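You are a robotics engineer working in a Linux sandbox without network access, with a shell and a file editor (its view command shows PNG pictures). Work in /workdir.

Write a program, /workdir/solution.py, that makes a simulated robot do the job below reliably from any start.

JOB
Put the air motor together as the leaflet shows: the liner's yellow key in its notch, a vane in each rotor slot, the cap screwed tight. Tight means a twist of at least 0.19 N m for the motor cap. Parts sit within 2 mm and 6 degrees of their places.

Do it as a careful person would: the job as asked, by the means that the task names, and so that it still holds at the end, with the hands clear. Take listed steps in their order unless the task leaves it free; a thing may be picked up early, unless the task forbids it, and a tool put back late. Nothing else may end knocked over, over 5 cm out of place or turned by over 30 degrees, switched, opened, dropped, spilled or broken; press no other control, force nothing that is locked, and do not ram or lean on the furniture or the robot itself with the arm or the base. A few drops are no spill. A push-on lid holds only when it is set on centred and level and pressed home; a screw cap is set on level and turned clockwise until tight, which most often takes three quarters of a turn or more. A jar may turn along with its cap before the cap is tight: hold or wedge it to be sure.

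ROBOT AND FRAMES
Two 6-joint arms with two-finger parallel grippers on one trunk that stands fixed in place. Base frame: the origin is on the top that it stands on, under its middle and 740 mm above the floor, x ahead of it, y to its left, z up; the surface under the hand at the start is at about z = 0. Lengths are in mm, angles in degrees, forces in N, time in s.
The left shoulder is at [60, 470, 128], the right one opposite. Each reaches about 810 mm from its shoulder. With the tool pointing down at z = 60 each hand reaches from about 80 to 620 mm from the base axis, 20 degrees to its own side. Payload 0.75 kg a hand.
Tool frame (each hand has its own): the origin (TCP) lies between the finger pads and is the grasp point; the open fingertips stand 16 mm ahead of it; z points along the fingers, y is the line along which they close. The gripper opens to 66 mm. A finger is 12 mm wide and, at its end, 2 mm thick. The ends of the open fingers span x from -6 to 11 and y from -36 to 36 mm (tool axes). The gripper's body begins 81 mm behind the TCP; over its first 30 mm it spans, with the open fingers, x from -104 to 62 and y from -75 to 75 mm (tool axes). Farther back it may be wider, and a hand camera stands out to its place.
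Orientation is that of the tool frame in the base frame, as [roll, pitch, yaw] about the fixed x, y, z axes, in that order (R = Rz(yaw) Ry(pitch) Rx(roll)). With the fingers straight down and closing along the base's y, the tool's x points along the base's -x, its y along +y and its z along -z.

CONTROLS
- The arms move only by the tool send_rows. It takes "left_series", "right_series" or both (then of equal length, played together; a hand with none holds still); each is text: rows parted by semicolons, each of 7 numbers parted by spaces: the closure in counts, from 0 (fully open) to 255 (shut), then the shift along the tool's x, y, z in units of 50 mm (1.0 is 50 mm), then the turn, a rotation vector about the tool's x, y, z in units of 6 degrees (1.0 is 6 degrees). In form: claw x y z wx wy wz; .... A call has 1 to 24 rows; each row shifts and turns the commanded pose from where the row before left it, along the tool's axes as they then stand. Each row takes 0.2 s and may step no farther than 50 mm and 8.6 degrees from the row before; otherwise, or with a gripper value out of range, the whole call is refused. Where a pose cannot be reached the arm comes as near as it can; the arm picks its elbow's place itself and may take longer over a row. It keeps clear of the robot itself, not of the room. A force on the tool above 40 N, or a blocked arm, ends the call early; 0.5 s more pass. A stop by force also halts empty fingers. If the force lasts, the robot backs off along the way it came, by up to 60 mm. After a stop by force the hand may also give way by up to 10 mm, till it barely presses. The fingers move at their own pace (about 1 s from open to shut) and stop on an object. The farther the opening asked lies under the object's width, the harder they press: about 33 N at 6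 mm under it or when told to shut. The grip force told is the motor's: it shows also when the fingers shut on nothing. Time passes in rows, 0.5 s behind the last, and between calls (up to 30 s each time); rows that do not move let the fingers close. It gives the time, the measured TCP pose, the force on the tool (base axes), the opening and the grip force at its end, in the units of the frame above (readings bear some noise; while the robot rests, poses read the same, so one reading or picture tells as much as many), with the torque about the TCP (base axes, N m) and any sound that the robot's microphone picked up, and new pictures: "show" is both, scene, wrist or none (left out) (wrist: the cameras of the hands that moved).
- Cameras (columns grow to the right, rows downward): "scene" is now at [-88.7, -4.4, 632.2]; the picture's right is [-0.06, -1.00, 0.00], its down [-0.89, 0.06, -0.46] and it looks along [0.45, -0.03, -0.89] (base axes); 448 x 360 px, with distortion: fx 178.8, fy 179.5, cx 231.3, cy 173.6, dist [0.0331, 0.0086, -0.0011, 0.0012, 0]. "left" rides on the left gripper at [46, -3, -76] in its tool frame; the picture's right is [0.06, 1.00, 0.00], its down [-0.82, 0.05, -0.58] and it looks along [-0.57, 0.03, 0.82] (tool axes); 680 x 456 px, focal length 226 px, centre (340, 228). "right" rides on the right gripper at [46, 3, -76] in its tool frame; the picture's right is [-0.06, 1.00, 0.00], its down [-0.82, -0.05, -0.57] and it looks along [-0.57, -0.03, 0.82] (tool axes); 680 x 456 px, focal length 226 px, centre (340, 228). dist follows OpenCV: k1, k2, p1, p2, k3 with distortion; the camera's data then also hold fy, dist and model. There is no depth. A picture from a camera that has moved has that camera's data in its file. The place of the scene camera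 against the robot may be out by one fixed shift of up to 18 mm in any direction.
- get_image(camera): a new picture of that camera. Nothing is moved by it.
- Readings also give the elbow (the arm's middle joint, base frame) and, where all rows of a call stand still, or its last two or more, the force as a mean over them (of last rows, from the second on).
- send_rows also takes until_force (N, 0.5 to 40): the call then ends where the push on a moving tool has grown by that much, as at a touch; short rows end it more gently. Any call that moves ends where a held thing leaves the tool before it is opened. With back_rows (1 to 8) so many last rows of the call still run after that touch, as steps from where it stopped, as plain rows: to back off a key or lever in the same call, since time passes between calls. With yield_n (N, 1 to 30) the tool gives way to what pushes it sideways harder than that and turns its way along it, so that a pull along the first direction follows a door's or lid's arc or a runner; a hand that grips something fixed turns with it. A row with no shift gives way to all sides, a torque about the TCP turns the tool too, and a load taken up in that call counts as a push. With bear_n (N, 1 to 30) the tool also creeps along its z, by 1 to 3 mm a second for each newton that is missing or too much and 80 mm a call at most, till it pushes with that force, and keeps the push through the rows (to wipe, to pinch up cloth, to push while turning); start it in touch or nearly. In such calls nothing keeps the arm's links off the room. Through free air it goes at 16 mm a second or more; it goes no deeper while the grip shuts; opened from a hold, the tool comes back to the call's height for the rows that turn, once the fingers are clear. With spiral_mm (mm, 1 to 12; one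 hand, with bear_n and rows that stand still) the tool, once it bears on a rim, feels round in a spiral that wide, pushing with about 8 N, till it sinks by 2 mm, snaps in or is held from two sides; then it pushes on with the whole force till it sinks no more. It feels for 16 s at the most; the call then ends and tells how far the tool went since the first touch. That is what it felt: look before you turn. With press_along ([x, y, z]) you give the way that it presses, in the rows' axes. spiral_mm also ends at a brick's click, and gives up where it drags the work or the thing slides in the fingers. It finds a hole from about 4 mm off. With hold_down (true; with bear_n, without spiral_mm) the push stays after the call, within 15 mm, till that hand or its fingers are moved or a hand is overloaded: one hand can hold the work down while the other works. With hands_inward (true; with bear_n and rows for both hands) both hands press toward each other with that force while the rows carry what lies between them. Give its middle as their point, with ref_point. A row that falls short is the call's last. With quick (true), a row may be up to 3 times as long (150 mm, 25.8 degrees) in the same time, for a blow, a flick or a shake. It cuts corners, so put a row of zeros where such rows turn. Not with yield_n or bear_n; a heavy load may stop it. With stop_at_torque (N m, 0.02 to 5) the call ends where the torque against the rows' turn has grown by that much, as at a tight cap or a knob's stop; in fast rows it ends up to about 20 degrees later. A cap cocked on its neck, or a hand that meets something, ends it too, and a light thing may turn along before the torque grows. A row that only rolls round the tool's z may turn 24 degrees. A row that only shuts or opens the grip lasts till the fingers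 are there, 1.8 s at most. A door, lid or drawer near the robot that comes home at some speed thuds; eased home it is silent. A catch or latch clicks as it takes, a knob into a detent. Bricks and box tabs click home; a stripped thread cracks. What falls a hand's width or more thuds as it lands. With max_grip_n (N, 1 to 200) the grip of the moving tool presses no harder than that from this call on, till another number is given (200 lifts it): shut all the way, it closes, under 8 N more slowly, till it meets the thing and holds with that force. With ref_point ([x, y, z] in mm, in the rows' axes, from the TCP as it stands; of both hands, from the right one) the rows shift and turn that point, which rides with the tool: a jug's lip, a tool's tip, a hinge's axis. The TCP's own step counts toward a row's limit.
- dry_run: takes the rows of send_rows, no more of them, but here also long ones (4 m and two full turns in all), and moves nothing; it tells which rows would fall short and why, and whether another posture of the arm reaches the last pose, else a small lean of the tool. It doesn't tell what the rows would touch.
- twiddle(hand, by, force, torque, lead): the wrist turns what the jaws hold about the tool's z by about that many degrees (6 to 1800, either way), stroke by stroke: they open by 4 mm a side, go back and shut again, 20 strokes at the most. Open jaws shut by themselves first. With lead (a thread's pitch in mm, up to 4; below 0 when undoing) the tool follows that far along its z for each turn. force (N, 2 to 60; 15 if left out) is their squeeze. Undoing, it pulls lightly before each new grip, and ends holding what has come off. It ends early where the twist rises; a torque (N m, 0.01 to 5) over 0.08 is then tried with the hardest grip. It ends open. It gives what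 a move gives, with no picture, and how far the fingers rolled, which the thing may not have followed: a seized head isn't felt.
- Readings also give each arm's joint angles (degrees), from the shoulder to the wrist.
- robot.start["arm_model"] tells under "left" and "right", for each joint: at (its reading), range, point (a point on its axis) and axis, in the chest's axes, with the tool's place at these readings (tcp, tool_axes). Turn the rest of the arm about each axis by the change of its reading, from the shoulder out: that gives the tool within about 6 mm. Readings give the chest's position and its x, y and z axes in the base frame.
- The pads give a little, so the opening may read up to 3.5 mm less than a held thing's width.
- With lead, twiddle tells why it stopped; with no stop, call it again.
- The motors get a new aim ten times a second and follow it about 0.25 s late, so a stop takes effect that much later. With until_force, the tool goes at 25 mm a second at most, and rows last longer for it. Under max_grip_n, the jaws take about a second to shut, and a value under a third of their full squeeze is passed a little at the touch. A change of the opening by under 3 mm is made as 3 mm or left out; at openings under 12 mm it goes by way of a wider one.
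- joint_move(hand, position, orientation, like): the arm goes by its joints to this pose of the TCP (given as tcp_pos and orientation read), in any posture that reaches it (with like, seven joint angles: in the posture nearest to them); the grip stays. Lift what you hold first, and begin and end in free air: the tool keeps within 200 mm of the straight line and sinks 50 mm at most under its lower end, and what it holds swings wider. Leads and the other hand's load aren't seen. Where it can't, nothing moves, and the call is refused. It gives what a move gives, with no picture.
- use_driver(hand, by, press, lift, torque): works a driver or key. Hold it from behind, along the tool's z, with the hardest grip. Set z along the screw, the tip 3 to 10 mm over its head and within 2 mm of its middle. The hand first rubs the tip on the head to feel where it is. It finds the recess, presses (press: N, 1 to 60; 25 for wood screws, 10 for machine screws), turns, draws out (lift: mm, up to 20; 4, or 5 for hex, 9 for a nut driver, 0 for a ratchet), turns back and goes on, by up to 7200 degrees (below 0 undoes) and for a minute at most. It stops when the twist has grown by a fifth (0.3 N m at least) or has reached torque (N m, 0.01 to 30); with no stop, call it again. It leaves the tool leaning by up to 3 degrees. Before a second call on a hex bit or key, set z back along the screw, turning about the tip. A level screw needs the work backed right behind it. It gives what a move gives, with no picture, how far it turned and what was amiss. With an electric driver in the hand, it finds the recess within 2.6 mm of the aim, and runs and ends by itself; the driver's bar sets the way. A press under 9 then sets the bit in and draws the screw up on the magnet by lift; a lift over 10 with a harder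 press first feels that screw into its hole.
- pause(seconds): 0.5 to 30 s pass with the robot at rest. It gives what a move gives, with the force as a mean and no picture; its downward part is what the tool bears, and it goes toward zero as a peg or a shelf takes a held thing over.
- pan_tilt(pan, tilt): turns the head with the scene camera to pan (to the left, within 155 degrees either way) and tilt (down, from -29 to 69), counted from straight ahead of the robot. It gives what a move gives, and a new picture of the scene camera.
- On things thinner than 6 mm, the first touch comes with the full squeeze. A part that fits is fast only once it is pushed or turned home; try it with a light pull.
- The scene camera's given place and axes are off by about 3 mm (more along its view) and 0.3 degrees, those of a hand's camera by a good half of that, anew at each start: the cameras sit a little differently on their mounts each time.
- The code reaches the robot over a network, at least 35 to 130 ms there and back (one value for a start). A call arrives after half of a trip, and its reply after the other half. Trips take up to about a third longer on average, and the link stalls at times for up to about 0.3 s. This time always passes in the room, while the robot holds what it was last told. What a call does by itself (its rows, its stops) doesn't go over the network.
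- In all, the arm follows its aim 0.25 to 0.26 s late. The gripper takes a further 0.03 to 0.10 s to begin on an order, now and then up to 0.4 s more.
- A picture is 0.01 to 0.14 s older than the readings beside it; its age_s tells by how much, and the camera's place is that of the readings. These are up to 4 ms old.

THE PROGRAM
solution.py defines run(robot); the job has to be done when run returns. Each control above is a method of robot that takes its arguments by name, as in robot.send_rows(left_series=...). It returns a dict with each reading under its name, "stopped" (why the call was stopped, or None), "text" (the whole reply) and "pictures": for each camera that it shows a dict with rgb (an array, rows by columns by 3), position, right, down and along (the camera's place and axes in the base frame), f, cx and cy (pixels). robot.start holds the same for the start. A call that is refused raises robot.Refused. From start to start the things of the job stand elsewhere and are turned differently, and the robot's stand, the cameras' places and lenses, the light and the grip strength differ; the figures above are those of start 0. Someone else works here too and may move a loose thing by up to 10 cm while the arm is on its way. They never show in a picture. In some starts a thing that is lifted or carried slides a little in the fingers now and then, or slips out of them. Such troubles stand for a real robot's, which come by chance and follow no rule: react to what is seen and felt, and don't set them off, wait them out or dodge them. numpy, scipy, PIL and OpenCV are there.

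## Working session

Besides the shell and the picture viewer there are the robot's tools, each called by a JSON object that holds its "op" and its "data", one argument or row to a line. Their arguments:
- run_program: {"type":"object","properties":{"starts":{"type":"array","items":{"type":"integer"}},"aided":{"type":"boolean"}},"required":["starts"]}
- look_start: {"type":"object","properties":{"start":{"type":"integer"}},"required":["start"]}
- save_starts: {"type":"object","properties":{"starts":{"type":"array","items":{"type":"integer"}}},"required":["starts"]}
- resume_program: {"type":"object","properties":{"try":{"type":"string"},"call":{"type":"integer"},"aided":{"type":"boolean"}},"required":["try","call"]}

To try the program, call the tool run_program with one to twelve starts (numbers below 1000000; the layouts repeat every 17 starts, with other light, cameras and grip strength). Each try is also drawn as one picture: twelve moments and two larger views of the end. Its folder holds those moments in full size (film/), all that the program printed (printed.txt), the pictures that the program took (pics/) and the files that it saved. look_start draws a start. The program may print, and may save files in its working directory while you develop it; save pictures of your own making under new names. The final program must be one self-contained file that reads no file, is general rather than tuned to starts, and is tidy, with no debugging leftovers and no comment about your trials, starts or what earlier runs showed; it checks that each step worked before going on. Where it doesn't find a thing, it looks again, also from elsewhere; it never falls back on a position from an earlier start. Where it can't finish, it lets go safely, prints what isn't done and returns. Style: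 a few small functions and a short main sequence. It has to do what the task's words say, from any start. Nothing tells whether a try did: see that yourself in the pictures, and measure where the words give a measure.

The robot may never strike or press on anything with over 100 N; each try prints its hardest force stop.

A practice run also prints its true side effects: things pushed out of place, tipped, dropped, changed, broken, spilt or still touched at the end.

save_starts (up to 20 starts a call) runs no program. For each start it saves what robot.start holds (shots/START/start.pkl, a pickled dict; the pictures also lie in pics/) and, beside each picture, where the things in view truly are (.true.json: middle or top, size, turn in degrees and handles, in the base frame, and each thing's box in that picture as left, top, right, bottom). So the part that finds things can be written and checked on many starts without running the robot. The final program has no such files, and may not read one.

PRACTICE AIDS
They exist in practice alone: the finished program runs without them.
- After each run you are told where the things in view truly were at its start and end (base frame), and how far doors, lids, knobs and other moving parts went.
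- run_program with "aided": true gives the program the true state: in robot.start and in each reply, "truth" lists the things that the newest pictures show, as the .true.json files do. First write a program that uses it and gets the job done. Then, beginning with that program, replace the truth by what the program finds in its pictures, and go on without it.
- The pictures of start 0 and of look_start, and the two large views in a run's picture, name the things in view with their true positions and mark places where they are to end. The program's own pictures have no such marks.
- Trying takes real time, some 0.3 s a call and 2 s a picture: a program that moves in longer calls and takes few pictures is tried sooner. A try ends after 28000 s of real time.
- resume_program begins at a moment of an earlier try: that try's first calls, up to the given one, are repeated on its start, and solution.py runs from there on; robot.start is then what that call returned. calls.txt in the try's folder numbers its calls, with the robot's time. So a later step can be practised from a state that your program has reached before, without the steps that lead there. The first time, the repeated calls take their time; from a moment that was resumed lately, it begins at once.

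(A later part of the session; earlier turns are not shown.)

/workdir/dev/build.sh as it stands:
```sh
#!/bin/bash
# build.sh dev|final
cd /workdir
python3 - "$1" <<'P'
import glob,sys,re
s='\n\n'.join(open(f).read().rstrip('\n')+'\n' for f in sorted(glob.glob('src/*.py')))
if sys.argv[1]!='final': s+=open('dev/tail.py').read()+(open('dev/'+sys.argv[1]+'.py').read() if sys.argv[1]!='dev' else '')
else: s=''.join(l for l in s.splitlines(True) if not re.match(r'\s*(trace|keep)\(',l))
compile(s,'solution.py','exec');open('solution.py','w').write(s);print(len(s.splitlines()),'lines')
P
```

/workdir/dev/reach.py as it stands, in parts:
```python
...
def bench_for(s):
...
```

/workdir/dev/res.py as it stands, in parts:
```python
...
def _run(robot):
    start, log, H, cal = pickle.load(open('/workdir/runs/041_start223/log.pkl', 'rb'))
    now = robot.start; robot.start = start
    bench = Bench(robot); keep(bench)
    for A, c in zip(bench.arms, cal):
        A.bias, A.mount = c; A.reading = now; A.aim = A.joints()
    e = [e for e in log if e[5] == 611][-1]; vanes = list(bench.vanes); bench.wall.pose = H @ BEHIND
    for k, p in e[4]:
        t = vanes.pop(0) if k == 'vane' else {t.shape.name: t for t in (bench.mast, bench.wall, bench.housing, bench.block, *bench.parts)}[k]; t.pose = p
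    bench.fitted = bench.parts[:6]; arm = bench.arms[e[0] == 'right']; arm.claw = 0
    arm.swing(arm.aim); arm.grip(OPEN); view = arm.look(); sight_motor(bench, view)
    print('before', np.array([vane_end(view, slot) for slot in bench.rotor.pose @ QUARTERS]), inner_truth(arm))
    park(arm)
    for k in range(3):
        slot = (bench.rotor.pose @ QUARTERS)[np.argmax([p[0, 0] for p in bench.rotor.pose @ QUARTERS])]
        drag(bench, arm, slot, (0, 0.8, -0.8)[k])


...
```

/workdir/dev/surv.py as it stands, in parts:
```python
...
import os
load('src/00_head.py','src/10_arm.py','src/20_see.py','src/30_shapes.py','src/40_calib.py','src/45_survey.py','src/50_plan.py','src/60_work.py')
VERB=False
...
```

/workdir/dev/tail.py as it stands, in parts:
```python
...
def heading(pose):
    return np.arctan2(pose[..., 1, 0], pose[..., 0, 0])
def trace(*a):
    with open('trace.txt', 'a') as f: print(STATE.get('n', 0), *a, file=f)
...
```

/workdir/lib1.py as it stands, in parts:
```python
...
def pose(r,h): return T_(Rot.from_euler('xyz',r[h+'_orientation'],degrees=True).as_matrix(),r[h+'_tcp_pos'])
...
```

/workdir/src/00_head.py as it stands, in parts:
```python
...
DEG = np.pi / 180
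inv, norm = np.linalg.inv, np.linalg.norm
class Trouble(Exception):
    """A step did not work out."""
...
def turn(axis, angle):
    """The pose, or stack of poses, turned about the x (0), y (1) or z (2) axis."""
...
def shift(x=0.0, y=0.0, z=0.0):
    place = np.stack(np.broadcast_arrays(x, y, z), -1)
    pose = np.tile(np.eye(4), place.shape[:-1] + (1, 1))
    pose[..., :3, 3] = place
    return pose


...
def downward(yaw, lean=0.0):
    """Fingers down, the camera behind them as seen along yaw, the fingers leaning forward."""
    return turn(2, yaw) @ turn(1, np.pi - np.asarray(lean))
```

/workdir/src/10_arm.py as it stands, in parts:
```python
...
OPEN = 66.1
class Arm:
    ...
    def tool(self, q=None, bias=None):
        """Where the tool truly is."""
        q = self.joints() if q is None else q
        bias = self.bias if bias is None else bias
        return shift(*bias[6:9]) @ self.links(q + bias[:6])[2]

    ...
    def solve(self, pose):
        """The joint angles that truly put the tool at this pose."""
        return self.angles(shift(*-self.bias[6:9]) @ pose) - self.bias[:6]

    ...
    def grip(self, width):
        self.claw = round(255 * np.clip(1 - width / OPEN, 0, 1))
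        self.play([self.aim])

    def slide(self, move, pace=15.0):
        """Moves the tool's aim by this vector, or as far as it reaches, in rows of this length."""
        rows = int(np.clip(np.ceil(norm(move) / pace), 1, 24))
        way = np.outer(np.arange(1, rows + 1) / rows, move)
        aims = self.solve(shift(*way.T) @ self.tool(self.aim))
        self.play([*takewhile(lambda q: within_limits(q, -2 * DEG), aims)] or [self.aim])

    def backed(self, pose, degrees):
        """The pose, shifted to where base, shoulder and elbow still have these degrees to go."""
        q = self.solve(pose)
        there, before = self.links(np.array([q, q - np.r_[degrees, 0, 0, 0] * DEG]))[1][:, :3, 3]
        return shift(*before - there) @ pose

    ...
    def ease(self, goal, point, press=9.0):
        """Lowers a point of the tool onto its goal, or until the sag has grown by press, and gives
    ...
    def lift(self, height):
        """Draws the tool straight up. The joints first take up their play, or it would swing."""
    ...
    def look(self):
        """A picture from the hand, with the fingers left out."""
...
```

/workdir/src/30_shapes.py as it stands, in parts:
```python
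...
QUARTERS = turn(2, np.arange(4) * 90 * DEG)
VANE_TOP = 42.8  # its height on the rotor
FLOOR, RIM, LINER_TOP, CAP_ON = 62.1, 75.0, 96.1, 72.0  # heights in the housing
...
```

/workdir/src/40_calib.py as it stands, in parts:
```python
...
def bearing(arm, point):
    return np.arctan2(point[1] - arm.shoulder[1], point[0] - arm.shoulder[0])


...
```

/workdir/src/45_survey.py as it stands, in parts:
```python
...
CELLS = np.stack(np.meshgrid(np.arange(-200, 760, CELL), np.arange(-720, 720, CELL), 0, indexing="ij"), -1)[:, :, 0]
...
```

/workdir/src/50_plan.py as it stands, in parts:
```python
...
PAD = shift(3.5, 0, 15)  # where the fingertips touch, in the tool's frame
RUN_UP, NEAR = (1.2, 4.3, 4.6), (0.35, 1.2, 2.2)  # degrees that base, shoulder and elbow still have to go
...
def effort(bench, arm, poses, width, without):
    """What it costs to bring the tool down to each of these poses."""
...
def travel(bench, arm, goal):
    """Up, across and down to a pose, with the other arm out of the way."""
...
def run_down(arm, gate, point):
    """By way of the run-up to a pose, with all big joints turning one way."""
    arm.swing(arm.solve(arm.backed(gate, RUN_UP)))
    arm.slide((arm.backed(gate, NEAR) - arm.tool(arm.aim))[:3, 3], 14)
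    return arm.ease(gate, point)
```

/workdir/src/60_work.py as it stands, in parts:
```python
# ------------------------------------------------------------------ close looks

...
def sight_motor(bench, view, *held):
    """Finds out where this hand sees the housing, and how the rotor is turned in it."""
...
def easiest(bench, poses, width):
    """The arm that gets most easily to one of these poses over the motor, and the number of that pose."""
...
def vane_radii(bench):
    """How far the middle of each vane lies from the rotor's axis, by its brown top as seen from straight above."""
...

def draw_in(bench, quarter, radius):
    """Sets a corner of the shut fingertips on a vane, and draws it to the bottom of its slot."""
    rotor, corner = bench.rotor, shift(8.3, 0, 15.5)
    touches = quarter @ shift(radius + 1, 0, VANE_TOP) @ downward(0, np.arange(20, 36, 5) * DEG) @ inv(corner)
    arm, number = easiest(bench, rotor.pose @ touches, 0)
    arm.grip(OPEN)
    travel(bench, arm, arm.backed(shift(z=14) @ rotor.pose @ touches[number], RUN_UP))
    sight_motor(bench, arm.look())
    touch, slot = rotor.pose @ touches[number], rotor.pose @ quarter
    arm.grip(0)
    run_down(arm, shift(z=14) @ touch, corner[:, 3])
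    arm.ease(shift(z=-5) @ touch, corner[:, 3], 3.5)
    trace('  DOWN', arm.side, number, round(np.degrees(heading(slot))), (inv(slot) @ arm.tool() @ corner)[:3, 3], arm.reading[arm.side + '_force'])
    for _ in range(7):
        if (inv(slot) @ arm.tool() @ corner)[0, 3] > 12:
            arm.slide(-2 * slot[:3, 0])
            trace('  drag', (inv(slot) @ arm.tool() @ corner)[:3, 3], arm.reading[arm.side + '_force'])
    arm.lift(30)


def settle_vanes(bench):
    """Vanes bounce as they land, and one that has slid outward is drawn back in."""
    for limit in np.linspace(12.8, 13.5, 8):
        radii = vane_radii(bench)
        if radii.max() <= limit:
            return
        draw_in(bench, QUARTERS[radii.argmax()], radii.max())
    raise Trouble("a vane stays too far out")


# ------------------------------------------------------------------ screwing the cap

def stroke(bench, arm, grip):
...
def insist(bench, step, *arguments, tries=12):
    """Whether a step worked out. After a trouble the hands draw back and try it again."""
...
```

```bash
cd /workdir; cat > dev/reach2.py <<'P'
from reach import *
B=bench_for(3);B.fitted=[]
for t in B.parts+[B.block]: t.pose=None
B.heights*=CELLS[...,0]<130
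for x,y in ((195,-100),(245,-100),(245,-50),(295,-100),(345,-100),(345,-50),(345,0),(345,50),(295,0)):
    B.housing.pose=H=shift(x,y)
    for k in (2,3):
        out=[]
        rot=shift(x,y,FLOOR-9.8)@turn(2,bearing(B.arms[0],H[:,3])+45*DEG)
        for yaw,sg in ((0,1),(np.pi,-1)):
            t=rot@QUARTERS[k]@shift(15,0,VANE_TOP)@downward(yaw,sg*np.array([10,15,20])*DEG)@inv(shift(3,0,15.5))
            out+=[effort(B,A,t,0,[]) for A in B.arms]
        print(x,y,k,*[np.round(o,1) for o in out],np.round(B.arms[1].solve(t[1])/DEG))
P
python3 dev/reach2.py
```

```text
195 -100 2 [inf inf inf] [0.3 0.6 0.9] [inf inf inf] [0.4 0.6 0.8] [ 64.  10. 102.  16.  68.  89.]
195 -100 3 [inf inf 2.6] [inf inf inf] [ inf 12.6  2.4] [0.2 0.4 0.6] [69. 18. 89.  3. 87. 10.]
245 -100 2 [inf inf inf] [0.4 0.6 0.9] [inf inf inf] [0.3 0.5 0.8] [57. 15. 95. 16. 72. 79.]
245 -100 3 [inf inf inf] [inf inf inf] [inf inf 4.7] [0.2 0.4 0.6] [63. 22. 83.  0. 89.  0.]
245 -50 2 [inf inf inf] [0.4 0.6 0.9] [inf inf inf] [0.3 0.5 0.8] [61. 23. 83. 15. 76. 82.]
245 -50 3 [1.5 0.8 0.7] [inf inf inf] [1.5 1.  1. ] [0.2 0.4 0.8] [66. 31. 68.  0. 95.  1.]
295 -100 2 [inf inf inf] [0.4 0.7 1. ] [inf inf inf] [0.3 0.5 0.8] [52. 20. 86. 15. 78. 71.]
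295 -100 3 [inf inf inf] [inf inf inf] [inf inf inf] [0.2 0.4 0.6] [58. 27. 76. -2. 92. -9.]
345 -100 2 [inf inf inf] [0.5 0.7 1. ] [inf inf inf] [0.3 0.5 0.7] [47. 27. 75. 14. 84. 64.]
345 -100 3 [inf inf inf] [0.8 1.  1.4] [inf inf inf] [0.2 0.4 0.9] [ 54.  33.  66.  -5.  95. -17.]
345 -50 2 [inf inf inf] [0.5 0.9 1.3] [inf inf inf] [0.4 0.7 1.2] [51. 36. 60. 14. 89. 67.]
345 -50 3 [inf inf 3.9] [1.3 2.7 inf] [inf inf 3.4] [0.9 2.7 inf] [ 57.  43.  47.  -4. 104. -17.]
345 0 2 [inf inf inf] [inf inf inf] [inf inf inf] [inf inf inf] [ 55.  49.  37.  14. 100.  70.]
345 0 3 [1.3 0.7 0.7] [inf inf inf] [1.3 0.9 1. ] [inf inf inf] [60. nan nan nan nan nan]
345 50 2 [0.9 1.7 3.1] [inf inf inf] [0.6 1.6 3.3] [inf inf inf] [57. nan nan nan nan nan]
345 50 3 [0.2 0.4 0.7] [inf inf inf] [0.6 0.8 1. ] [inf inf inf] [62. nan nan nan nan nan]
295 0 2 [ 2.  4. inf] [1.  1.3 1.7] [ 2. inf inf] [0.9 1.2 1.6] [59. 39. 55. 15. 89. 77.]
295 0 3 [0.3 0.4 0.7] [inf inf inf] [0.6 0.8 1. ] [3.1 inf inf] [ 64.  51.  33.  -2. 111.  -8.]
```

```bash
cd /workdir; python3 - <<'P'
s=open('src/60_work.py').read()
a=s.index('def draw_in(');b=s.index('# ------------------------------------------------------------------ ',a)
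s=s[:a]+'''def draw_in(bench, quarter, radius):
    """Sets the inner corner of the shut, leaning fingertips on a vane, and draws it to the bottom of its slot."""
    rotor, spot = bench.rotor, quarter @ shift(radius + 1, 0, VANE_TOP)
    leans = turn(1, -np.array([18, 24, 30]) * DEG)[:, None]
    touches = (spot @ leans @ shift(5) @ downward([0, np.pi]) @ inv(PAD)).reshape(-1, 4, 4)
    arm, number = easiest(bench, rotor.pose @ touches, 0)
    arm.grip(OPEN)
    travel(bench, arm, arm.backed(shift(z=14) @ rotor.pose @ touches[number], RUN_UP))
    sight_motor(bench, arm.look())
    touch, slot, corner = rotor.pose @ touches[number], rotor.pose @ quarter, inv(touches[number]) @ spot[:, 3]
    arm.grip(0)
    run_down(arm, shift(z=14) @ touch, corner)
    arm.ease(shift(z=-5) @ touch, corner, 3.5)
    trace('  DOWN', arm.side, number, round(np.degrees(heading(slot))), (inv(slot) @ arm.tool() @ corner)[:3], arm.reading[arm.side + '_force'])
    for _ in range(7):
        if (inv(slot) @ arm.tool() @ corner)[0] > 12:
            arm.slide(-2 * slot[:3, 0])
            trace('  drag', (inv(slot) @ arm.tool() @ corner)[:3], arm.reading[arm.side + '_force'])
    arm.lift(30)


def settle_vanes(bench):
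    """Vanes bounce as they land, and one that has slid outward is drawn back in."""
    for limit in np.linspace(12.8, 13.5, 8):
        radii = vane_radii(bench)
        if radii.max() <= limit:
            return
        insist(bench, draw_in, QUARTERS[radii.argmax()], radii.max(), tries=2)
    raise Trouble("a vane stays too far out")


'''+s[b:]
open('src/60_work.py','w').write(s)
s=open('dev/res.tpl').read()
a=s.index("    print('before'")
s=s[:a]+'''    bench.rotor.pose[:2, 3] = bench.housing.pose[:2, 3]
    print(insist(bench, settle_vanes, tries=1))
'''
open('dev/res.tpl','w').write(s)
P
sed 's/@RUN@/041_start223/;s/@N@/611/' dev/res.tpl > dev/res.py; dev/build.sh res
```

```text
1593 lines
```

{"op": "resume_program", "data": {
  "try": "041_start223",
  "call": 611,
  "aided": true
}}

```text
start 223: the program ran to its end; ended at 1041 s after 302 calls; force stops 0; side effects: none; picture: runs/056_start223/film.png
truly, at the start (base frame, mm): slotted rotor middle [443.0, -28.0, 27.0], turned -49.0 degrees; rotor vane middle [391.0, 138.0, 21.0], turned 29.0 degrees; rotor vane middle [409.0, 107.0, 21.0], turned 29.0 degrees; rotor vane middle [426.0, 75.0, 21.0], turned 29.0 degrees; rotor vane middle [444.0, 44.0, 21.0], turned 29.0 degrees; cylinder liner middle [172.0, -275.0, 17.0], turned 147.0 degrees; brass end plate middle [372.0, -284.0, 5.0], turned -154.0 degrees; motor cap middle [271.0, -120.0, 22.0], turned -136.0 degrees; vane block middle [401.0, 121.0, 8.0], turned -61.0 degrees; leaflet middle [635.0, -113.0, 133.0], turned -89.0 degrees
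truly, at the end (base frame, mm): slotted rotor middle [295.0, 0.0, 79.0], turned -25.0 degrees; rotor vane middle [300.0, 11.0, 79.0], turned -115.0 degrees; rotor vane middle [284.0, 5.0, 79.0], turned -23.0 degrees; rotor vane middle [308.0, -6.0, 79.0], turned -25.0 degrees; rotor vane middle [290.0, -12.0, 79.0], turned -114.0 degrees; cylinder liner middle [293.0, 0.0, 79.0], turned -92.0 degrees; brass end plate middle [372.0, -284.0, 5.0], turned -154.0 degrees; motor cap middle [271.0, -120.0, 22.0], turned -136.0 degrees; vane block middle [402.0, 121.0, 8.0], turned -61.0 degrees; leaflet middle [635.0, -113.0, 133.0], turned -89.0 degrees; torch middle [665.0, -470.0, 22.0], turned -105.0 degrees
Trouble: a vane stays too far out.
False
```

```bash
cd /workdir; cat runs/056_*/trace.txt | cut -c1-220
```

```text
3   housing 0.86 [ 0.11  0.24  0.01  0.   -0.01  0.06]
3   rotor 0.57 [ 0.2   0.08 -0.04 -0.   -0.01  1.26]
8   housing 0.93 [-0.15  0.15 -0.36  0.    0.   -0.06]
8   rotor 0.74 [ 0.02 -0.17  0.1   0.01  0.   -2.12]
8  RADII left [12.3 11.9 13.3 15. ] [0.33 0.33 0.37 0.34] T[295, 0, 79] y-24 t0 TRUE [12.53 12.08 13.   15.23] skew [0, 2, 0, -3][(0, 0, 79, -24), (-1, 0, 79, -90)]
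13   housing 0.9 [-0.13 -0.25  0.38  0.   -0.    0.09]
13   rotor 0.7 [-0.18  0.17 -0.04  0.    0.   -0.35]
16    ease [  5.55  -2.05 -19.2 ] push 0.0 [1.0, -3.8, 3.8]
17    ease [  4.55  -1.67 -14.59] push -0.0 [-0.7, -1.1, 3.7]
18    ease [  3.79  -0.44 -11.08] push 0.8 [0.1, -4.3, 4.4]
19    ease [ 1.66  0.14 -6.06] push 0.3 [1.5, -2.7, 5.1]
20    ease [ 0.46 -0.9  -1.96] push 0.2 [0.3, -2.5, 4.1]
21    ease [ 0.06 -0.77 -0.47] push 0.2 [0.5, -2.5, 3.6]
21    ease [  0.06  -0.77 -19.47] push 0.0 [0.5, -2.5, 3.6]
22    ease [ -0.76   0.41 -15.85] push 0.9 [0.7, -2.6, 4.4]
23    ease [ -0.96  -0.07 -11.14] push 0.7 [0.8, -2.8, 3.7]
24    ease [-0.77 -0.17 -6.44] push 0.5 [0.6, -3.6, 3.8]
25    ease [-1.25  0.51 -4.93] push 2.8 [2.0, -5.5, 10.3]
26    ease [-1.43  1.09 -4.72] push 5.5 [1.8, -7.1, 15.1]
26   DOWN left 0 -24 [17.75 -0.41 42.52] [1.8, -7.1, 15.1]
27   drag [17.13 -0.32 42.61] [4.2, -10.1, 14.7]
28   drag [16.82  0.47 42.41] [4.6, -11.7, 15.0]
29   drag [16.15  0.8  42.4 ] [6.2, -11.6, 14.4]
30   drag [14.18  0.99 42.71] [6.1, -10.4, 14.9]
31   drag [12.29  1.08 42.91] [6.6, -11.1, 14.7]
32   drag [10.96  1.35 42.62] [6.7, -12.2, 15.0]
40    slack 8 [-2.52 -0.43  1.91  0.06  0.41 -0.04]
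41    lift [-3.11 -0.92 28.13  0.27  0.44  0.15]
46   housing 0.85 [-0.19  0.5  -0.1   0.    0.   -0.07]
46   rotor 0.69 [-0.07 -0.24  0.04  0.01 -0.   -0.48]
46  RADII left [12.3 11.8 13.3 14.7] [0.36 0.37 0.39 0.36] T[295, 0, 79] y-25 t0 TRUE [12.08 12.08 13.42 14.32] skew [0, 3, 0, -1][(0, 0, 79, -25), (-2, 0, 79, -90)]
51   housing 0.86 [ 0.33 -0.68  0.35 -0.   -0.    0.1 ]
51   rotor 0.72 [-0.44  0.26 -0.02  0.02 -0.   -0.16]
54    ease [  6.62  -0.   -19.75] push 0.0 [0.7, -2.7, 5.4]
55    ease [  4.99  -0.94 -15.24] push -0.0 [1.5, -3.0, 4.4]
56    ease [  3.58  -0.72 -11.04] push 0.3 [2.2, -3.4, 3.7]
57    ease [ 1.75 -0.14 -6.53] push 0.3 [0.6, -3.8, 4.6]
58    ease [ 0.62 -0.27 -1.61] push -0.4 [1.0, -3.0, 4.0]
59    ease [ 0.32 -0.17 -0.51] push -0.5 [0.7, -4.1, 4.0]
59    ease [  0.32  -0.17 -19.51] push 0.0 [0.7, -4.1, 4.0]
60    ease [  0.41  -0.57 -15.11] push 0.1 [1.6, -3.9, 4.1]
61    ease [  0.09  -0.37 -11.2 ] push 0.7 [0.7, -2.1, 4.4]
62    ease [-0.01  0.45 -6.59] push 0.6 [1.3, -2.9, 3.5]
63    ease [-0.9   0.7  -4.57] push 2.5 [1.5, -7.0, 13.3]
64    ease [-0.86  0.82 -4.48] push 5.2 [2.5, -6.8, 16.2]
64   DOWN left 0 -25 [16.82 -0.39 42.28] [2.5, -6.8, 16.2]
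65   drag [16.71 -0.27 42.27] [2.8, -9.8, 15.2]
66   drag [16.44  0.67 42.06] [5.9, -10.1, 14.7]
67   drag [15.77  1.22 42.26] [5.3, -12.6, 13.8]
68   drag [14.09  1.74 42.27] [5.3, -12.4, 13.6]
69   drag [12.01  1.19 42.37] [5.9, -12.2, 14.2]
70   drag [11.07  1.84 42.37] [7.1, -13.4, 13.3]
77    slack 7 [-3.03 -0.23  2.01  0.07  0.41  0.16]
78    lift [-2.91 -1.21 23.29  0.82  0.75  0.18]
83   housing 0.84 [-0.26  0.57 -0.13  0.    0.   -0.12]
83   rotor 0.69 [-0.1  -0.24  0.01  0.01  0.    0.36]
83  RADII left [12.4 11.9 13.2 14.7] [0.36 0.37 0.4  0.37] T[295, 0, 79] y-25 t0 TRUE [12.08 12.08 13.42 14.32] skew [0, 2, 0, 0][(0, 0, 79, -25), (-2, 0, 79, -91)]
88   housing 0.87 [-0.08 -0.52  0.11 -0.   -0.    0.09]
88   rotor 0.7 [-0.42  0.29 -0.05  0.01  0.   -0.18]
91    ease [  6.36  -1.81 -19.76] push 0.0 [1.4, -3.1, 4.1]
92    ease [  4.96  -0.96 -14.84] push -0.3 [0.2, -1.5, 2.8]
93    ease [  4.1   -0.52 -11.63] push 0.8 [0.5, -3.1, 5.0]
94    ease [ 2.1   0.15 -5.82] push -0.4 [0.5, -3.1, 4.4]
95    ease [ 0.78 -0.75 -2.02] push -0.5 [-0.3, -3.3, 4.1]
96    ease [-0.24 -1.09 -0.51] push -0.4 [0.4, -1.9, 3.2]
96    ease [ -0.24  -1.09 -19.51] push 0.0 [0.4, -1.9, 3.2]
97    ease [ -0.66  -0.39 -14.9 ] push -0.1 [0.9, -1.6, 3.4]
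98    ease [ -0.66   0.13 -10.7 ] push 0.2 [1.2, -2.7, 4.4]
99    ease [-1.28  0.62 -5.79] push -0.2 [1.7, -3.6, 3.9]
100    ease [-1.66  1.08 -4.37] push 1.8 [1.8, -9.0, 13.5]
101    ease [-1.64  1.13 -4.27] push 4.9 [2.9, -9.1, 15.1]
101   DOWN left 0 -25 [17.67 -0.35 42.07] [2.9, -9.1, 15.1]
102   drag [17.5  -0.34 42.16] [3.5, -9.8, 14.4]
103   drag [17.07  0.65 42.06] [5.2, -10.2, 14.9]
104   drag [16.02  1.15 42.04] [6.1, -12.1, 13.8]
105   drag [13.64  0.99 42.26] [5.1, -11.7, 14.7]
106   drag [12.34  1.23 42.56] [7.1, -13.4, 14.5]
107   drag [10.78  2.03 42.46] [6.8, -13.1, 14.1]
114    slack 7 [-3.22  0.85  1.83  0.21  0.77 -0.15]
115    lift [-2.5  -1.41 23.61  0.72  1.01  0.01]
120   housing 0.84 [ 0.31  0.48  0.03  0.    0.   -0.08]
120   rotor 0.69 [-0.24 -0.33  0.03  0.01 -0.    0.59]
120  RADII left [12.1 12.  13.5 14.4] [0.38 0.39 0.42 0.38] T[295, 0, 79] y-25 t0 TRUE [12.08 12.08 13.42 14.32] skew [0, 2, 0, 1][(0, 0, 79, -25), (-2, 0, 79, -92)]
125   housing 0.86 [-0.23 -0.14  0.05  0.   -0.    0.1 ]
125   rotor 0.73 [-0.48  0.11 -0.06  0.02 -0.   -0.13]
128    ease [  6.89  -1.4  -19.49] push 0.0 [0.2, -2.8, 3.6]
129    ease [  5.97  -1.21 -14.58] push -0.4 [0.8, -2.3, 5.1]
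130    ease [  3.26  -0.7  -10.47] push -0.0 [0.8, -3.4, 4.3]
131    ease [ 2.23 -0.64 -5.66] push -0.3 [0.4, -3.4, 5.3]
132    ease [ 0.64 -0.23 -0.54] push -1.6 [0.4, 0.4, 2.3]
132    ease [  0.64  -0.23 -19.54] push 0.0 [0.4, 0.4, 2.3]
133    ease [  0.52  -0.06 -16.15] push 1.0 [0.6, -3.3, 3.8]
134    ease [  0.38  -0.05 -12.23] push 1.5 [0.9, -3.4, 4.3]
135    ease [ 0.16 -0.25 -8.43] push 2.2 [0.4, -2.3, 5.2]
136    ease [-0.37  1.08 -4.51] push 2.7 [1.2, -6.0, 9.5]
137    ease [-0.84  1.56 -4.2 ] push 5.2 [2.2, -8.3, 14.3]
137   DOWN left 0 -24 [16.81 -1.08 42.  ] [2.2, -8.3, 14.3]
138   drag [16.65 -1.1  42.  ] [3.6, -9.4, 14.9]
139   drag [16.17 -0.17 42.2 ] [5.0, -11.2, 14.4]
140   drag [15.54  0.61 41.99] [6.6, -11.3, 13.9]
141   drag [13.62  0.42 42.29] [5.5, -10.6, 13.5]
142   drag [11.7  0.8 42.5] [6.3, -12.8, 13.7]
149    slack 7 [-2.54  1.37  0.99  0.45  0.36  0.18]
150    lift [-1.92  1.29 20.86  1.38  0.64  0.36]
155   housing 0.91 [-0.04  0.09 -0.36  0.    0.   -0.13]
155   rotor 0.69 [-0.04 -0.23  0.03  0.    0.    1.13]
155  RADII left [12.4 11.8 13.2 14.6] [0.36 0.37 0.4  0.36] T[295, 0, 79] y-24 t0 TRUE [13.   12.08 13.42 15.23] skew [0, 1, -1, 0][(0, 0, 79, -24), (-2, 0, 79, -92)]
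160   housing 0.88 [ 0.09 -0.35  0.35  0.   -0.    0.1 ]
160   rotor 0.7 [-0.37  0.21 -0.06 -0.   -0.   -0.02]
163    ease [  6.48  -0.96 -19.96] push 0.0 [0.5, -4.3, 4.5]
164    ease [  5.06  -0.67 -15.65] push 0.2 [1.4, -3.1, 5.6]
165    ease [  3.14  -0.19 -11.74] push 0.8 [1.5, -4.1, 5.4]
166    ease [ 1.31 -0.1  -6.13] push -0.3 [1.4, -3.3, 4.0]
167    ease [ 1.3  -0.2  -2.12] push -0.4 [2.0, -4.1, 4.3]
168    ease [ 0.39 -0.01 -0.22] push -0.9 [0.3, -3.4, 4.6]
168    ease [  0.39  -0.01 -19.22] push 0.0 [0.3, -3.4, 4.6]
169    ease [  0.17  -0.31 -15.21] push 0.5 [1.1, -3.1, 4.1]
170    ease [  0.36  -0.31 -11.21] push 1.0 [0.4, -3.8, 4.5]
171    ease [ 0.15 -0.41 -6.1 ] push 0.4 [0.7, -2.6, 4.4]
172    ease [-0.41  0.03 -4.59] push 2.6 [0.8, -4.5, 8.8]
173    ease [-0.58  1.04 -4.39] push 5.1 [1.2, -6.4, 15.2]
173   DOWN left 0 -23 [16.54 -0.73 42.19] [1.2, -6.4, 15.2]
174   drag [16.2  -0.51 42.17] [2.3, -9.2, 14.8]
175   drag [15.8  -0.29 41.98] [4.1, -10.0, 14.4]
176   drag [15.23  0.41 41.97] [5.3, -11.4, 15.9]
177   drag [14.04  0.94 42.18] [5.6, -10.3, 14.6]
178   drag [11.65  0.9  42.38] [5.5, -10.4, 14.1]
186    slack 8 [-1.52  0.18  2.91  0.06  0.41  0.26]
187    lift [-1.29 -0.3  25.32  0.34  0.63  0.55]
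192   housing 0.83 [ 0.11  0.55 -0.35  0.    0.   -0.05]
192   rotor 0.71 [-0.15 -0.19  0.    0.01 -0.   -0.64]
192  RADII left [12.3 11.8 13.4 15.2] [0.35 0.35 0.39 0.35] T[295, 0, 79] y-24 t0 TRUE [12.08 12.08 13.   15.65] skew [-1, 1, -1, 0][(0, 0, 79, -24), (-1, 0, 79, -92)]
197   housing 0.88 [ 0.08 -0.45  0.35  0.   -0.    0.09]
197   rotor 0.7 [-0.34  0.17 -0.06 -0.    0.   -0.14]
200    ease [  5.21  -1.81 -20.25] push 0.0 [1.8, -3.1, 5.3]
201    ease [  4.31  -1.24 -16.15] push 0.5 [1.0, -3.7, 4.4]
202    ease [  3.4   -0.41 -11.35] push 0.2 [1.1, -3.4, 4.9]
203    ease [ 2.18 -0.12 -6.84] push 0.2 [1.5, -2.5, 4.7]
204    ease [ 0.76 -0.93 -1.84] push -0.4 [0.6, -2.5, 3.5]
205    ease [ 0.49 -0.78  1.27] push -1.6 [0.7, -1.2, 3.4]
205    ease [  0.49  -0.78 -17.73] push 0.0 [0.7, -1.2, 3.4]
206    ease [  0.03   0.26 -14.11] push 0.7 [1.1, -2.8, 3.2]
207    ease [-0.08 -0.03 -9.31] push 0.4 [1.4, -3.0, 4.7]
208    ease [-0.49  0.69 -5.7 ] push 1.3 [0.7, -2.4, 5.3]
209    ease [-0.54  0.83 -4.2 ] push 3.3 [1.0, -7.3, 14.2]
210    ease [-0.51  0.92 -4.09] push 5.7 [1.9, -8.1, 15.4]
210   DOWN left 0 -24 [17.04 -0.64 41.89] [1.9, -8.1, 15.4]
211   drag [16.58 -0.17 41.99] [3.3, -9.5, 15.3]
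212   drag [16.48  0.12 41.98] [4.5, -11.4, 14.3]
213   drag [15.59  1.52 42.08] [5.1, -12.5, 13.9]
214   drag [14.27  1.5  42.18] [6.5, -10.8, 14.4]
215   drag [12.15  0.76 42.39] [5.5, -11.1, 14.0]
216   drag [11.41  1.12 42.38] [5.8, -12.9, 14.7]
225    slack 9 [-2.72 -0.33  2.02  0.01  0.54  0.12]
226    lift [-2.9  -1.32 23.4   0.76  0.89  0.14]
231   housing 0.88 [-0.2   0.38 -0.22  0.    0.   -0.09]
231   rotor 0.68 [-0.15 -0.21  0.02  0.01  0.    0.21]
231  RADII left [12.3 11.8 13.4 14.7] [0.33 0.35 0.38 0.35] T[295, 0, 79] y-24 t0 TRUE [12.08 12.08 13.   15.23] skew [0, 1, 0, 0][(0, 0, 79, -24), (-2, 0, 79, -92)]
236   housing 0.87 [ 0.19 -0.39  0.21  0.   -0.    0.07]
236   rotor 0.71 [-0.5   0.14  0.03 -0.    0.02 -0.23]
239    ease [  6.27  -2.09 -20.18] push 0.0 [0.5, -3.8, 4.5]
240    ease [  4.25  -1.58 -15.47] push -0.2 [0.8, -2.5, 3.7]
241    ease [  3.74  -0.2  -11.46] push 0.3 [0.6, -1.9, 4.1]
242    ease [ 2.51  0.19 -6.65] push -0.0 [0.8, -3.1, 3.6]
243    ease [ 0.19 -0.52 -1.64] push -0.7 [1.4, -3.0, 4.3]
244    ease [-0.02 -0.74 -0.43] push -0.9 [1.2, -3.9, 4.7]
244    ease [ -0.02  -0.74 -19.43] push 0.0 [1.2, -3.9, 4.7]
245    ease [ -0.14  -0.52 -14.43] push -0.5 [0.8, -3.4, 4.3]
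246    ease [ -0.14  -0.32 -10.62] push 0.2 [0.5, -3.0, 3.2]
247    ease [-0.26 -0.51 -6.42] push 0.5 [0.5, -2.1, 3.6]
248    ease [-1.14  0.83 -4.49] push 2.4 [0.9, -4.3, 10.2]
249    ease [-1.79  1.49 -4.29] push 5.2 [2.6, -7.8, 15.3]
249   DOWN left 0 -24 [17.94 -0.64 42.09] [2.6, -7.8, 15.3]
250   drag [17.83 -0.53 42.09] [2.4, -7.9, 14.8]
251   drag [16.79 -0.04 42.18] [4.8, -11.7, 15.0]
252   drag [15.95  0.72 41.98] [5.8, -11.4, 15.0]
253   drag [15.4   0.79 42.07] [5.8, -11.7, 14.7]
254   drag [12.63  0.83 42.48] [5.1, -10.5, 15.1]
255   drag [11.91  1.26 42.28] [6.0, -12.2, 14.6]
264    slack 9 [-3.41 -0.94  1.73 -0.2   0.51  0.06]
265    lift [-3.1  -2.31 29.35  0.04  0.64  0.15]
270   housing 0.86 [ 0.11  0.3  -0.14  0.    0.   -0.1 ]
270   rotor 0.7 [-0.18 -0.21 -0.    0.01 -0.   -0.48]
270  RADII left [12.4 11.8 13.3 14.8] [0.39 0.38 0.43 0.39] T[295, 0, 79] y-25 t0 TRUE [12.08 12.08 13.   15.65] skew [0, 2, 1, 0][(0, 0, 79, -25), (-2, 0, 79, -92)]
275   housing 0.89 [-0.4  -0.28  0.08 -0.   -0.    0.11]
275   rotor 0.71 [-0.49  0.21  0.    0.01  0.01 -0.2 ]
278    ease [  5.88  -2.25 -19.05] push 0.0 [1.9, -3.3, 4.6]
279    ease [  4.81  -1.6  -13.54] push -0.8 [0.8, -0.7, 3.6]
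280    ease [  3.54  -1.17 -10.33] push 0.3 [0.9, -3.0, 4.6]
281    ease [ 1.83 -0.13 -4.71] push -0.7 [-0.7, -1.0, 4.6]
282    ease [-0.18  0.09 -2.61] push 0.2 [1.4, -2.8, 3.4]
283    ease [-0.09 -0.34 -0.6 ] push -0.1 [0.3, -3.8, 3.6]
283    ease [ -0.09  -0.34 -19.6 ] push 0.0 [0.3, -3.8, 3.6]
284    ease [ -0.51   0.28 -15.4 ] push 0.3 [0.9, -2.7, 4.3]
285    ease [ -0.12  -0.64 -10.39] push -0.2 [1.0, -2.4, 4.2]
286    ease [-0.66  0.19 -6.28] push 0.1 [1.2, -2.8, 4.9]
287    ease [-1.21  0.54 -4.57] push 2.2 [1.8, -7.2, 12.4]
288    ease [-1.36  1.01 -4.47] push 5.0 [1.6, -8.5, 15.7]
288   DOWN left 0 -25 [17.45 -0.35 42.27] [1.6, -8.5, 15.7]
289   drag [17.05 -0.28 42.36] [3.5, -9.8, 14.6]
290   drag [16.55  0.2  42.15] [4.3, -10.9, 13.4]
291   drag [15.3   1.12 42.45] [5.8, -11.7, 13.6]
292   drag [12.85  1.11 42.35] [4.9, -10.2, 14.7]
293   drag [12.08  1.15 42.36] [6.4, -11.9, 13.4]
294   drag [10.23  1.37 42.36] [6.6, -12.6, 14.0]
301    slack 7 [-2.71 -1.03  2.22 -0.15  0.39  0.1 ]
302    lift [-3.3  -1.42 24.23  0.39  0.71  0.06]
302 TROUBLE a vane stays too far out
302 end 415 robot 411
```

```bash
cd /workdir; python3 - <<'P'
s=open('dev/res.tpl').read()
a=s.index("    print(insist(")
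s=s[:a]+'''    for lean, out, press in @V@:
        radii = vane_radii(bench); k = radii.argmax()
        if radii[k] < 12.4: break
        drag(bench, QUARTERS[k], radii[k], lean, out, press)
    vane_radii(bench)


def drag(bench, quarter, radius, lean, out, press):
    rotor, spot = bench.rotor, quarter @ shift(radius + out, 0, VANE_TOP)
    touches = (spot @ turn(1, -lean * DEG) @ shift(5 if lean > 0 else -5) @ downward([0, np.pi]) @ inv(PAD)).reshape(-1, 4, 4)
    arm, number = easiest(bench, rotor.pose @ touches, 0)
    arm.grip(OPEN)
    travel(bench, arm, arm.backed(shift(z=14) @ rotor.pose @ touches[number], RUN_UP))
    sight_motor(bench, arm.look())
    touch, slot, corner = rotor.pose @ touches[number], rotor.pose @ quarter, inv(touches[number]) @ spot[:, 3]
    arm.grip(0)
    run_down(arm, shift(z=14) @ touch, corner)
    arm.ease(shift(z=-3) @ touch, corner, press)
    trace('TRY', lean, out, press, arm.side, number)
    def state(tag):
        t = arm.robot.get_image(camera=arm.side)['truth']; c = np.round((bench.housing.pose[:2, 3] - [45, 0]) / 50) * 50 + [45, 0]
        v = max([x for x in t if x['name'] == 'rotor vane'], key=lambda x: (x['centre'][:2] - c) @ slot[:2, 0]); L = [x for x in t if 'liner' in x['name']][0]
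        trace('  ', tag, (inv(slot) @ arm.tool() @ corner)[:3], arm.reading[arm.side + '_force'], 'vane', round(norm(v['centre'][:2] - c), 1), 'tilt', v['tilt'], 'z', v['centre'][2], 'liner', L['centre'][:2] - c, L['centre'][2], L['tilt'])
    state('down'); start = (inv(slot) @ arm.tool() @ corner)[0]
    for _ in range(9):
        if (inv(slot) @ arm.tool() @ corner)[0] > start - (radius - 11.2):
            arm.slide(-1.5 * slot[:3, 0]); state('drag')
    arm.lift(30); state('up')
'''
open('dev/drag.tpl','w').write(s)
P
sed 's/@RUN@/041_start223/;s/@N@/611/;s/@V@/[(18, 3, 3), (18, 3, 3), (18, 3, 3), (-8, 4.5, 3)]/' dev/drag.tpl > dev/res.py; dev/build.sh res
```

```text
1620 lines
```

{"op": "resume_program", "data": {
  "try": "041_start223",
  "call": 611,
  "aided": true
}}

```text
start 223: the program ran to its end; ended at 899 s after 196 calls; force stops 0; side effects: none; picture: runs/057_start223/film.png
truly, at the start (base frame, mm): slotted rotor middle [443.0, -28.0, 27.0], turned -49.0 degrees; rotor vane middle [391.0, 138.0, 21.0], turned 29.0 degrees; rotor vane middle [409.0, 107.0, 21.0], turned 29.0 degrees; rotor vane middle [426.0, 75.0, 21.0], turned 29.0 degrees; rotor vane middle [444.0, 44.0, 21.0], turned 29.0 degrees; cylinder liner middle [172.0, -275.0, 17.0], turned 147.0 degrees; brass end plate middle [372.0, -284.0, 5.0], turned -154.0 degrees; motor cap middle [271.0, -120.0, 22.0], turned -136.0 degrees; vane block middle [401.0, 121.0, 8.0], turned -61.0 degrees; leaflet middle [635.0, -113.0, 133.0], turned -89.0 degrees
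truly, at the end (base frame, mm): slotted rotor middle [295.0, 0.0, 79.0], turned -24.0 degrees; rotor vane middle [300.0, 11.0, 79.0], turned -114.0 degrees; rotor vane middle [284.0, 5.0, 79.0], turned -24.0 degrees; rotor vane middle [306.0, -5.0, 79.0], turned -25.0 degrees; rotor vane middle [290.0, -11.0, 79.0], turned -114.0 degrees; cylinder liner middle [293.0, 0.0, 79.0], turned -90.0 degrees; brass end plate middle [372.0, -284.0, 5.0], turned -154.0 degrees; motor cap middle [271.0, -120.0, 22.0], turned -136.0 degrees; vane block middle [402.0, 121.0, 8.0], turned -61.0 degrees; leaflet middle [635.0, -113.0, 133.0], turned -89.0 degrees; notebook middle [625.0, 480.0, 7.0], turned -84.0 degrees
```

```bash
cd /workdir; grep -v -E "ease|housing|rotor |slack|lift" runs/057_*/trace.txt | cut -c1-190
```

```text
8  RADII left [12.3 11.8 13.4 14.9] [0.32 0.33 0.38 0.34] T[295, 0, 79] y-24 t0 TRUE [12.53 12.08 13.   15.23] skew [0, 2, 0, -3][(0, 0, 79, -24), (-1, 0, 79, -90)]
27 TRY 18 3 3 left 0
28    down [19.15 -0.17 42.46] [2.7, -6.3, 15.3] vane 15.7 tilt 2 z 79.0 liner [-1.  0.] 80.0 2
30    drag [19.12 -0.15 42.45] [3.9, -9.0, 14.9] vane 15.7 tilt 2 z 79.0 liner [-1.  0.] 80.0 2
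32    drag [18.62  0.05 42.45] [3.8, -9.6, 15.2] vane 15.7 tilt 1 z 78.0 liner [-1.  0.] 79.0 1
34    drag [17.97  0.07 42.54] [5.5, -10.6, 15.0] vane 15.7 tilt 0 z 78.0 liner [-1.  0.] 79.0 0
36    drag [17.53  0.62 42.34] [5.9, -11.0, 14.3] vane 15.2 tilt 1 z 78.0 liner [-1.  0.] 79.0 0
38    drag [16.82  1.01 42.44] [6.5, -11.8, 14.3] vane 14.3 tilt 2 z 78.0 liner [-1.  0.] 79.0 0
40    drag [14.81  1.08 42.55] [6.0, -11.5, 13.9] vane 13.0 tilt 5 z 79.0 liner [-1.  0.] 79.0 0
50    up [13.59 -1.75 66.  ] [-0.9, 2.3, -5.7] vane 14.3 tilt 0 z 79.0 liner [-1.  0.] 79.0 0
55  RADII left [12.4 11.9 13.3 14.1] [0.38 0.39 0.42 0.38] T[295, 0, 79] y-25 t0 TRUE [12.08 12.08 13.   14.32] skew [0, 3, 1, -1][(0, 0, 79, -25), (-1, 0, 79, -89)]
72 TRY 18 3 3 left 0
73    down [18.93  0.31 42.39] [3.4, -9.1, 13.7] vane 15.7 tilt 3 z 79.0 liner [-1.  0.] 80.0 1
75    drag [18.2   0.25 42.3 ] [4.3, -10.7, 13.3] vane 14.3 tilt 2 z 79.0 liner [-1.  0.] 79.0 0
77    drag [17.49  0.93 42.19] [4.4, -11.1, 12.6] vane 14.3 tilt 1 z 78.0 liner [-1.  0.] 79.0 0
79    drag [17.36  1.19 42.19] [5.2, -11.3, 12.4] vane 14.3 tilt 1 z 78.0 liner [-1.  0.] 79.0 0
81    drag [16.95  1.17 42.19] [5.3, -11.6, 11.9] vane 14.3 tilt 1 z 78.0 liner [-1.  0.] 79.0 0
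83    drag [16.14  1.55 42.49] [6.2, -11.9, 12.1] vane 13.9 tilt 2 z 78.0 liner [-1.  0.] 79.0 0
85    drag [14.54  1.89 42.5 ] [5.5, -11.9, 13.3] vane 13.0 tilt 4 z 79.0 liner [-1.  0.] 79.0 0
94    up [12.71 -0.71 65.73] [-1.3, 4.4, -4.3] vane 13.4 tilt 0 z 79.0 liner [-1.  0.] 79.0 0
99  RADII left [12.3 11.8 13.3 13.2] [0.35 0.36 0.39 0.35] T[295, 0, 79] y-24 t0 TRUE [12.08 12.08 13.   13.42] skew [-1, 2, 0, -1][(0, 0, 79, -24), (-1, 0, 79, -89)]
117 TRY 18 3 3 left 0
118    down [17.03  1.29 42.7 ] [4.8, -7.3, 13.6] vane 13.0 tilt 2 z 79.0 liner [-1. -1.] 79.0 1
120    drag [16.96  1.28 42.71] [5.4, -7.7, 14.4] vane 13.0 tilt 2 z 79.0 liner [-1. -1.] 79.0 1
122    drag [16.63  1.14 42.71] [4.5, -9.6, 14.3] vane 13.0 tilt 1 z 78.0 liner [-1.  0.] 79.0 0
124    drag [16.63  1.06 42.71] [7.6, -12.1, 13.1] vane 13.0 tilt 1 z 78.0 liner [-1.  0.] 79.0 0
126    drag [16.02  0.82 42.52] [6.7, -11.7, 13.4] vane 13.4 tilt 0 z 78.0 liner [-1.  0.] 79.0 0
128    drag [14.88 -0.18 42.73] [5.9, -12.9, 14.7] vane 12.5 tilt 3 z 78.0 liner [-1.  0.] 79.0 0
139    up [12.31  4.13 70.97] [-0.7, 1.6, -6.5] vane 12.1 tilt 0 z 79.0 liner [-2.  0.] 79.0 0
144  RADII left [12.2 12.  12.9 13.4] [0.35 0.36 0.4  0.36] T[295, 0, 79] y-24 t0 TRUE [12.08 12.08 12.08 13.42] skew [-1, 0, 0, -1][(0, 0, 79, -24), (-2, 0, 79, -90)]
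164 TRY -8 4.5 3 right 0
165    down [18.01  0.95 41.67] [8.5, 11.1, 16.3] vane 13.0 tilt 2 z 78.0 liner [-2.  0.] 79.0 0
167    drag [18.01  0.95 41.67] [4.4, 5.7, 14.3] vane 13.0 tilt 2 z 78.0 liner [-2.  0.] 79.0 0
169    drag [17.83  0.87 41.67] [7.0, 9.7, 15.2] vane 13.0 tilt 2 z 78.0 liner [-2.  0.] 79.0 0
171    drag [17.47  0.95 41.99] [8.8, 10.5, 16.7] vane 13.0 tilt 2 z 78.0 liner [-2.  0.] 79.0 0
173    drag [17.24  0.94 42.08] [3.6, 1.2, 12.5] vane 13.0 tilt 2 z 78.0 liner [-2.  0.] 79.0 0
175    drag [16.72  1.14 41.88] [5.0, 2.4, 12.2] vane 12.1 tilt 2 z 79.0 liner [-2.  0.] 79.0 0
177    drag [15.46  1.25 42.09] [9.4, 7.8, 16.1] vane 11.7 tilt 4 z 79.0 liner [-2.  0.] 79.0 0
191    up [ 8.2   1.96 75.66] [-0.7, -3.6, -6.0] vane 12.1 tilt 0 z 79.0 liner [-2.  0.] 79.0 0
196  RADII right [12.2 12.4 12.7 11.8] [0.38 0.4  0.38 0.36] T[295, 0, 79] y-24 t0 TRUE [12.08 12.08 12.08 12.08] skew [0, 0, 0, -1][(0, 0, 79, -24), (-2, 0, 79, -90)]
196 end 210 robot 208
```

```bash
cd /workdir; sed -i 's/> start - (radius - 11.2):/> 15.3:/' dev/drag.tpl; sed 's/@RUN@/041_start223/;s/@N@/611/;s/@V@/[(-8, 4.8, 3)] * 4/' dev/drag.tpl > dev/res.py; dev/build.sh res
```

```text
1620 lines
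```

{"op": "resume_program", "data": {
  "try": "041_start223",
  "call": 611,
  "aided": true
}}

```text
start 223: the program ran to its end; ended at 905 s after 199 calls; force stops 0; side effects: none; picture: runs/058_start223/film.png
truly, at the start (base frame, mm): slotted rotor middle [443.0, -28.0, 27.0], turned -49.0 degrees; rotor vane middle [391.0, 138.0, 21.0], turned 29.0 degrees; rotor vane middle [409.0, 107.0, 21.0], turned 29.0 degrees; rotor vane middle [426.0, 75.0, 21.0], turned 29.0 degrees; rotor vane middle [444.0, 44.0, 21.0], turned 29.0 degrees; cylinder liner middle [172.0, -275.0, 17.0], turned 147.0 degrees; brass end plate middle [372.0, -284.0, 5.0], turned -154.0 degrees; motor cap middle [271.0, -120.0, 22.0], turned -136.0 degrees; vane block middle [401.0, 121.0, 8.0], turned -61.0 degrees; leaflet middle [635.0, -113.0, 133.0], turned -89.0 degrees
truly, at the end (base frame, mm): slotted rotor middle [295.0, 0.0, 79.0], turned -25.0 degrees; rotor vane middle [301.0, 11.0, 79.0], turned -115.0 degrees; rotor vane middle [285.0, 5.0, 79.0], turned -25.0 degrees; rotor vane middle [306.0, -5.0, 79.0], turned -27.0 degrees; rotor vane middle [290.0, -10.0, 79.0], turned -117.0 degrees; cylinder liner middle [294.0, -1.0, 79.0], turned -90.0 degrees; brass end plate middle [372.0, -284.0, 5.0], turned -154.0 degrees; motor cap middle [271.0, -120.0, 22.0], turned -136.0 degrees; vane block middle [402.0, 121.0, 8.0], turned -61.0 degrees; leaflet middle [635.0, -113.0, 133.0], turned -89.0 degrees; torch middle [665.0, -470.0, 22.0], turned -105.0 degrees
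```

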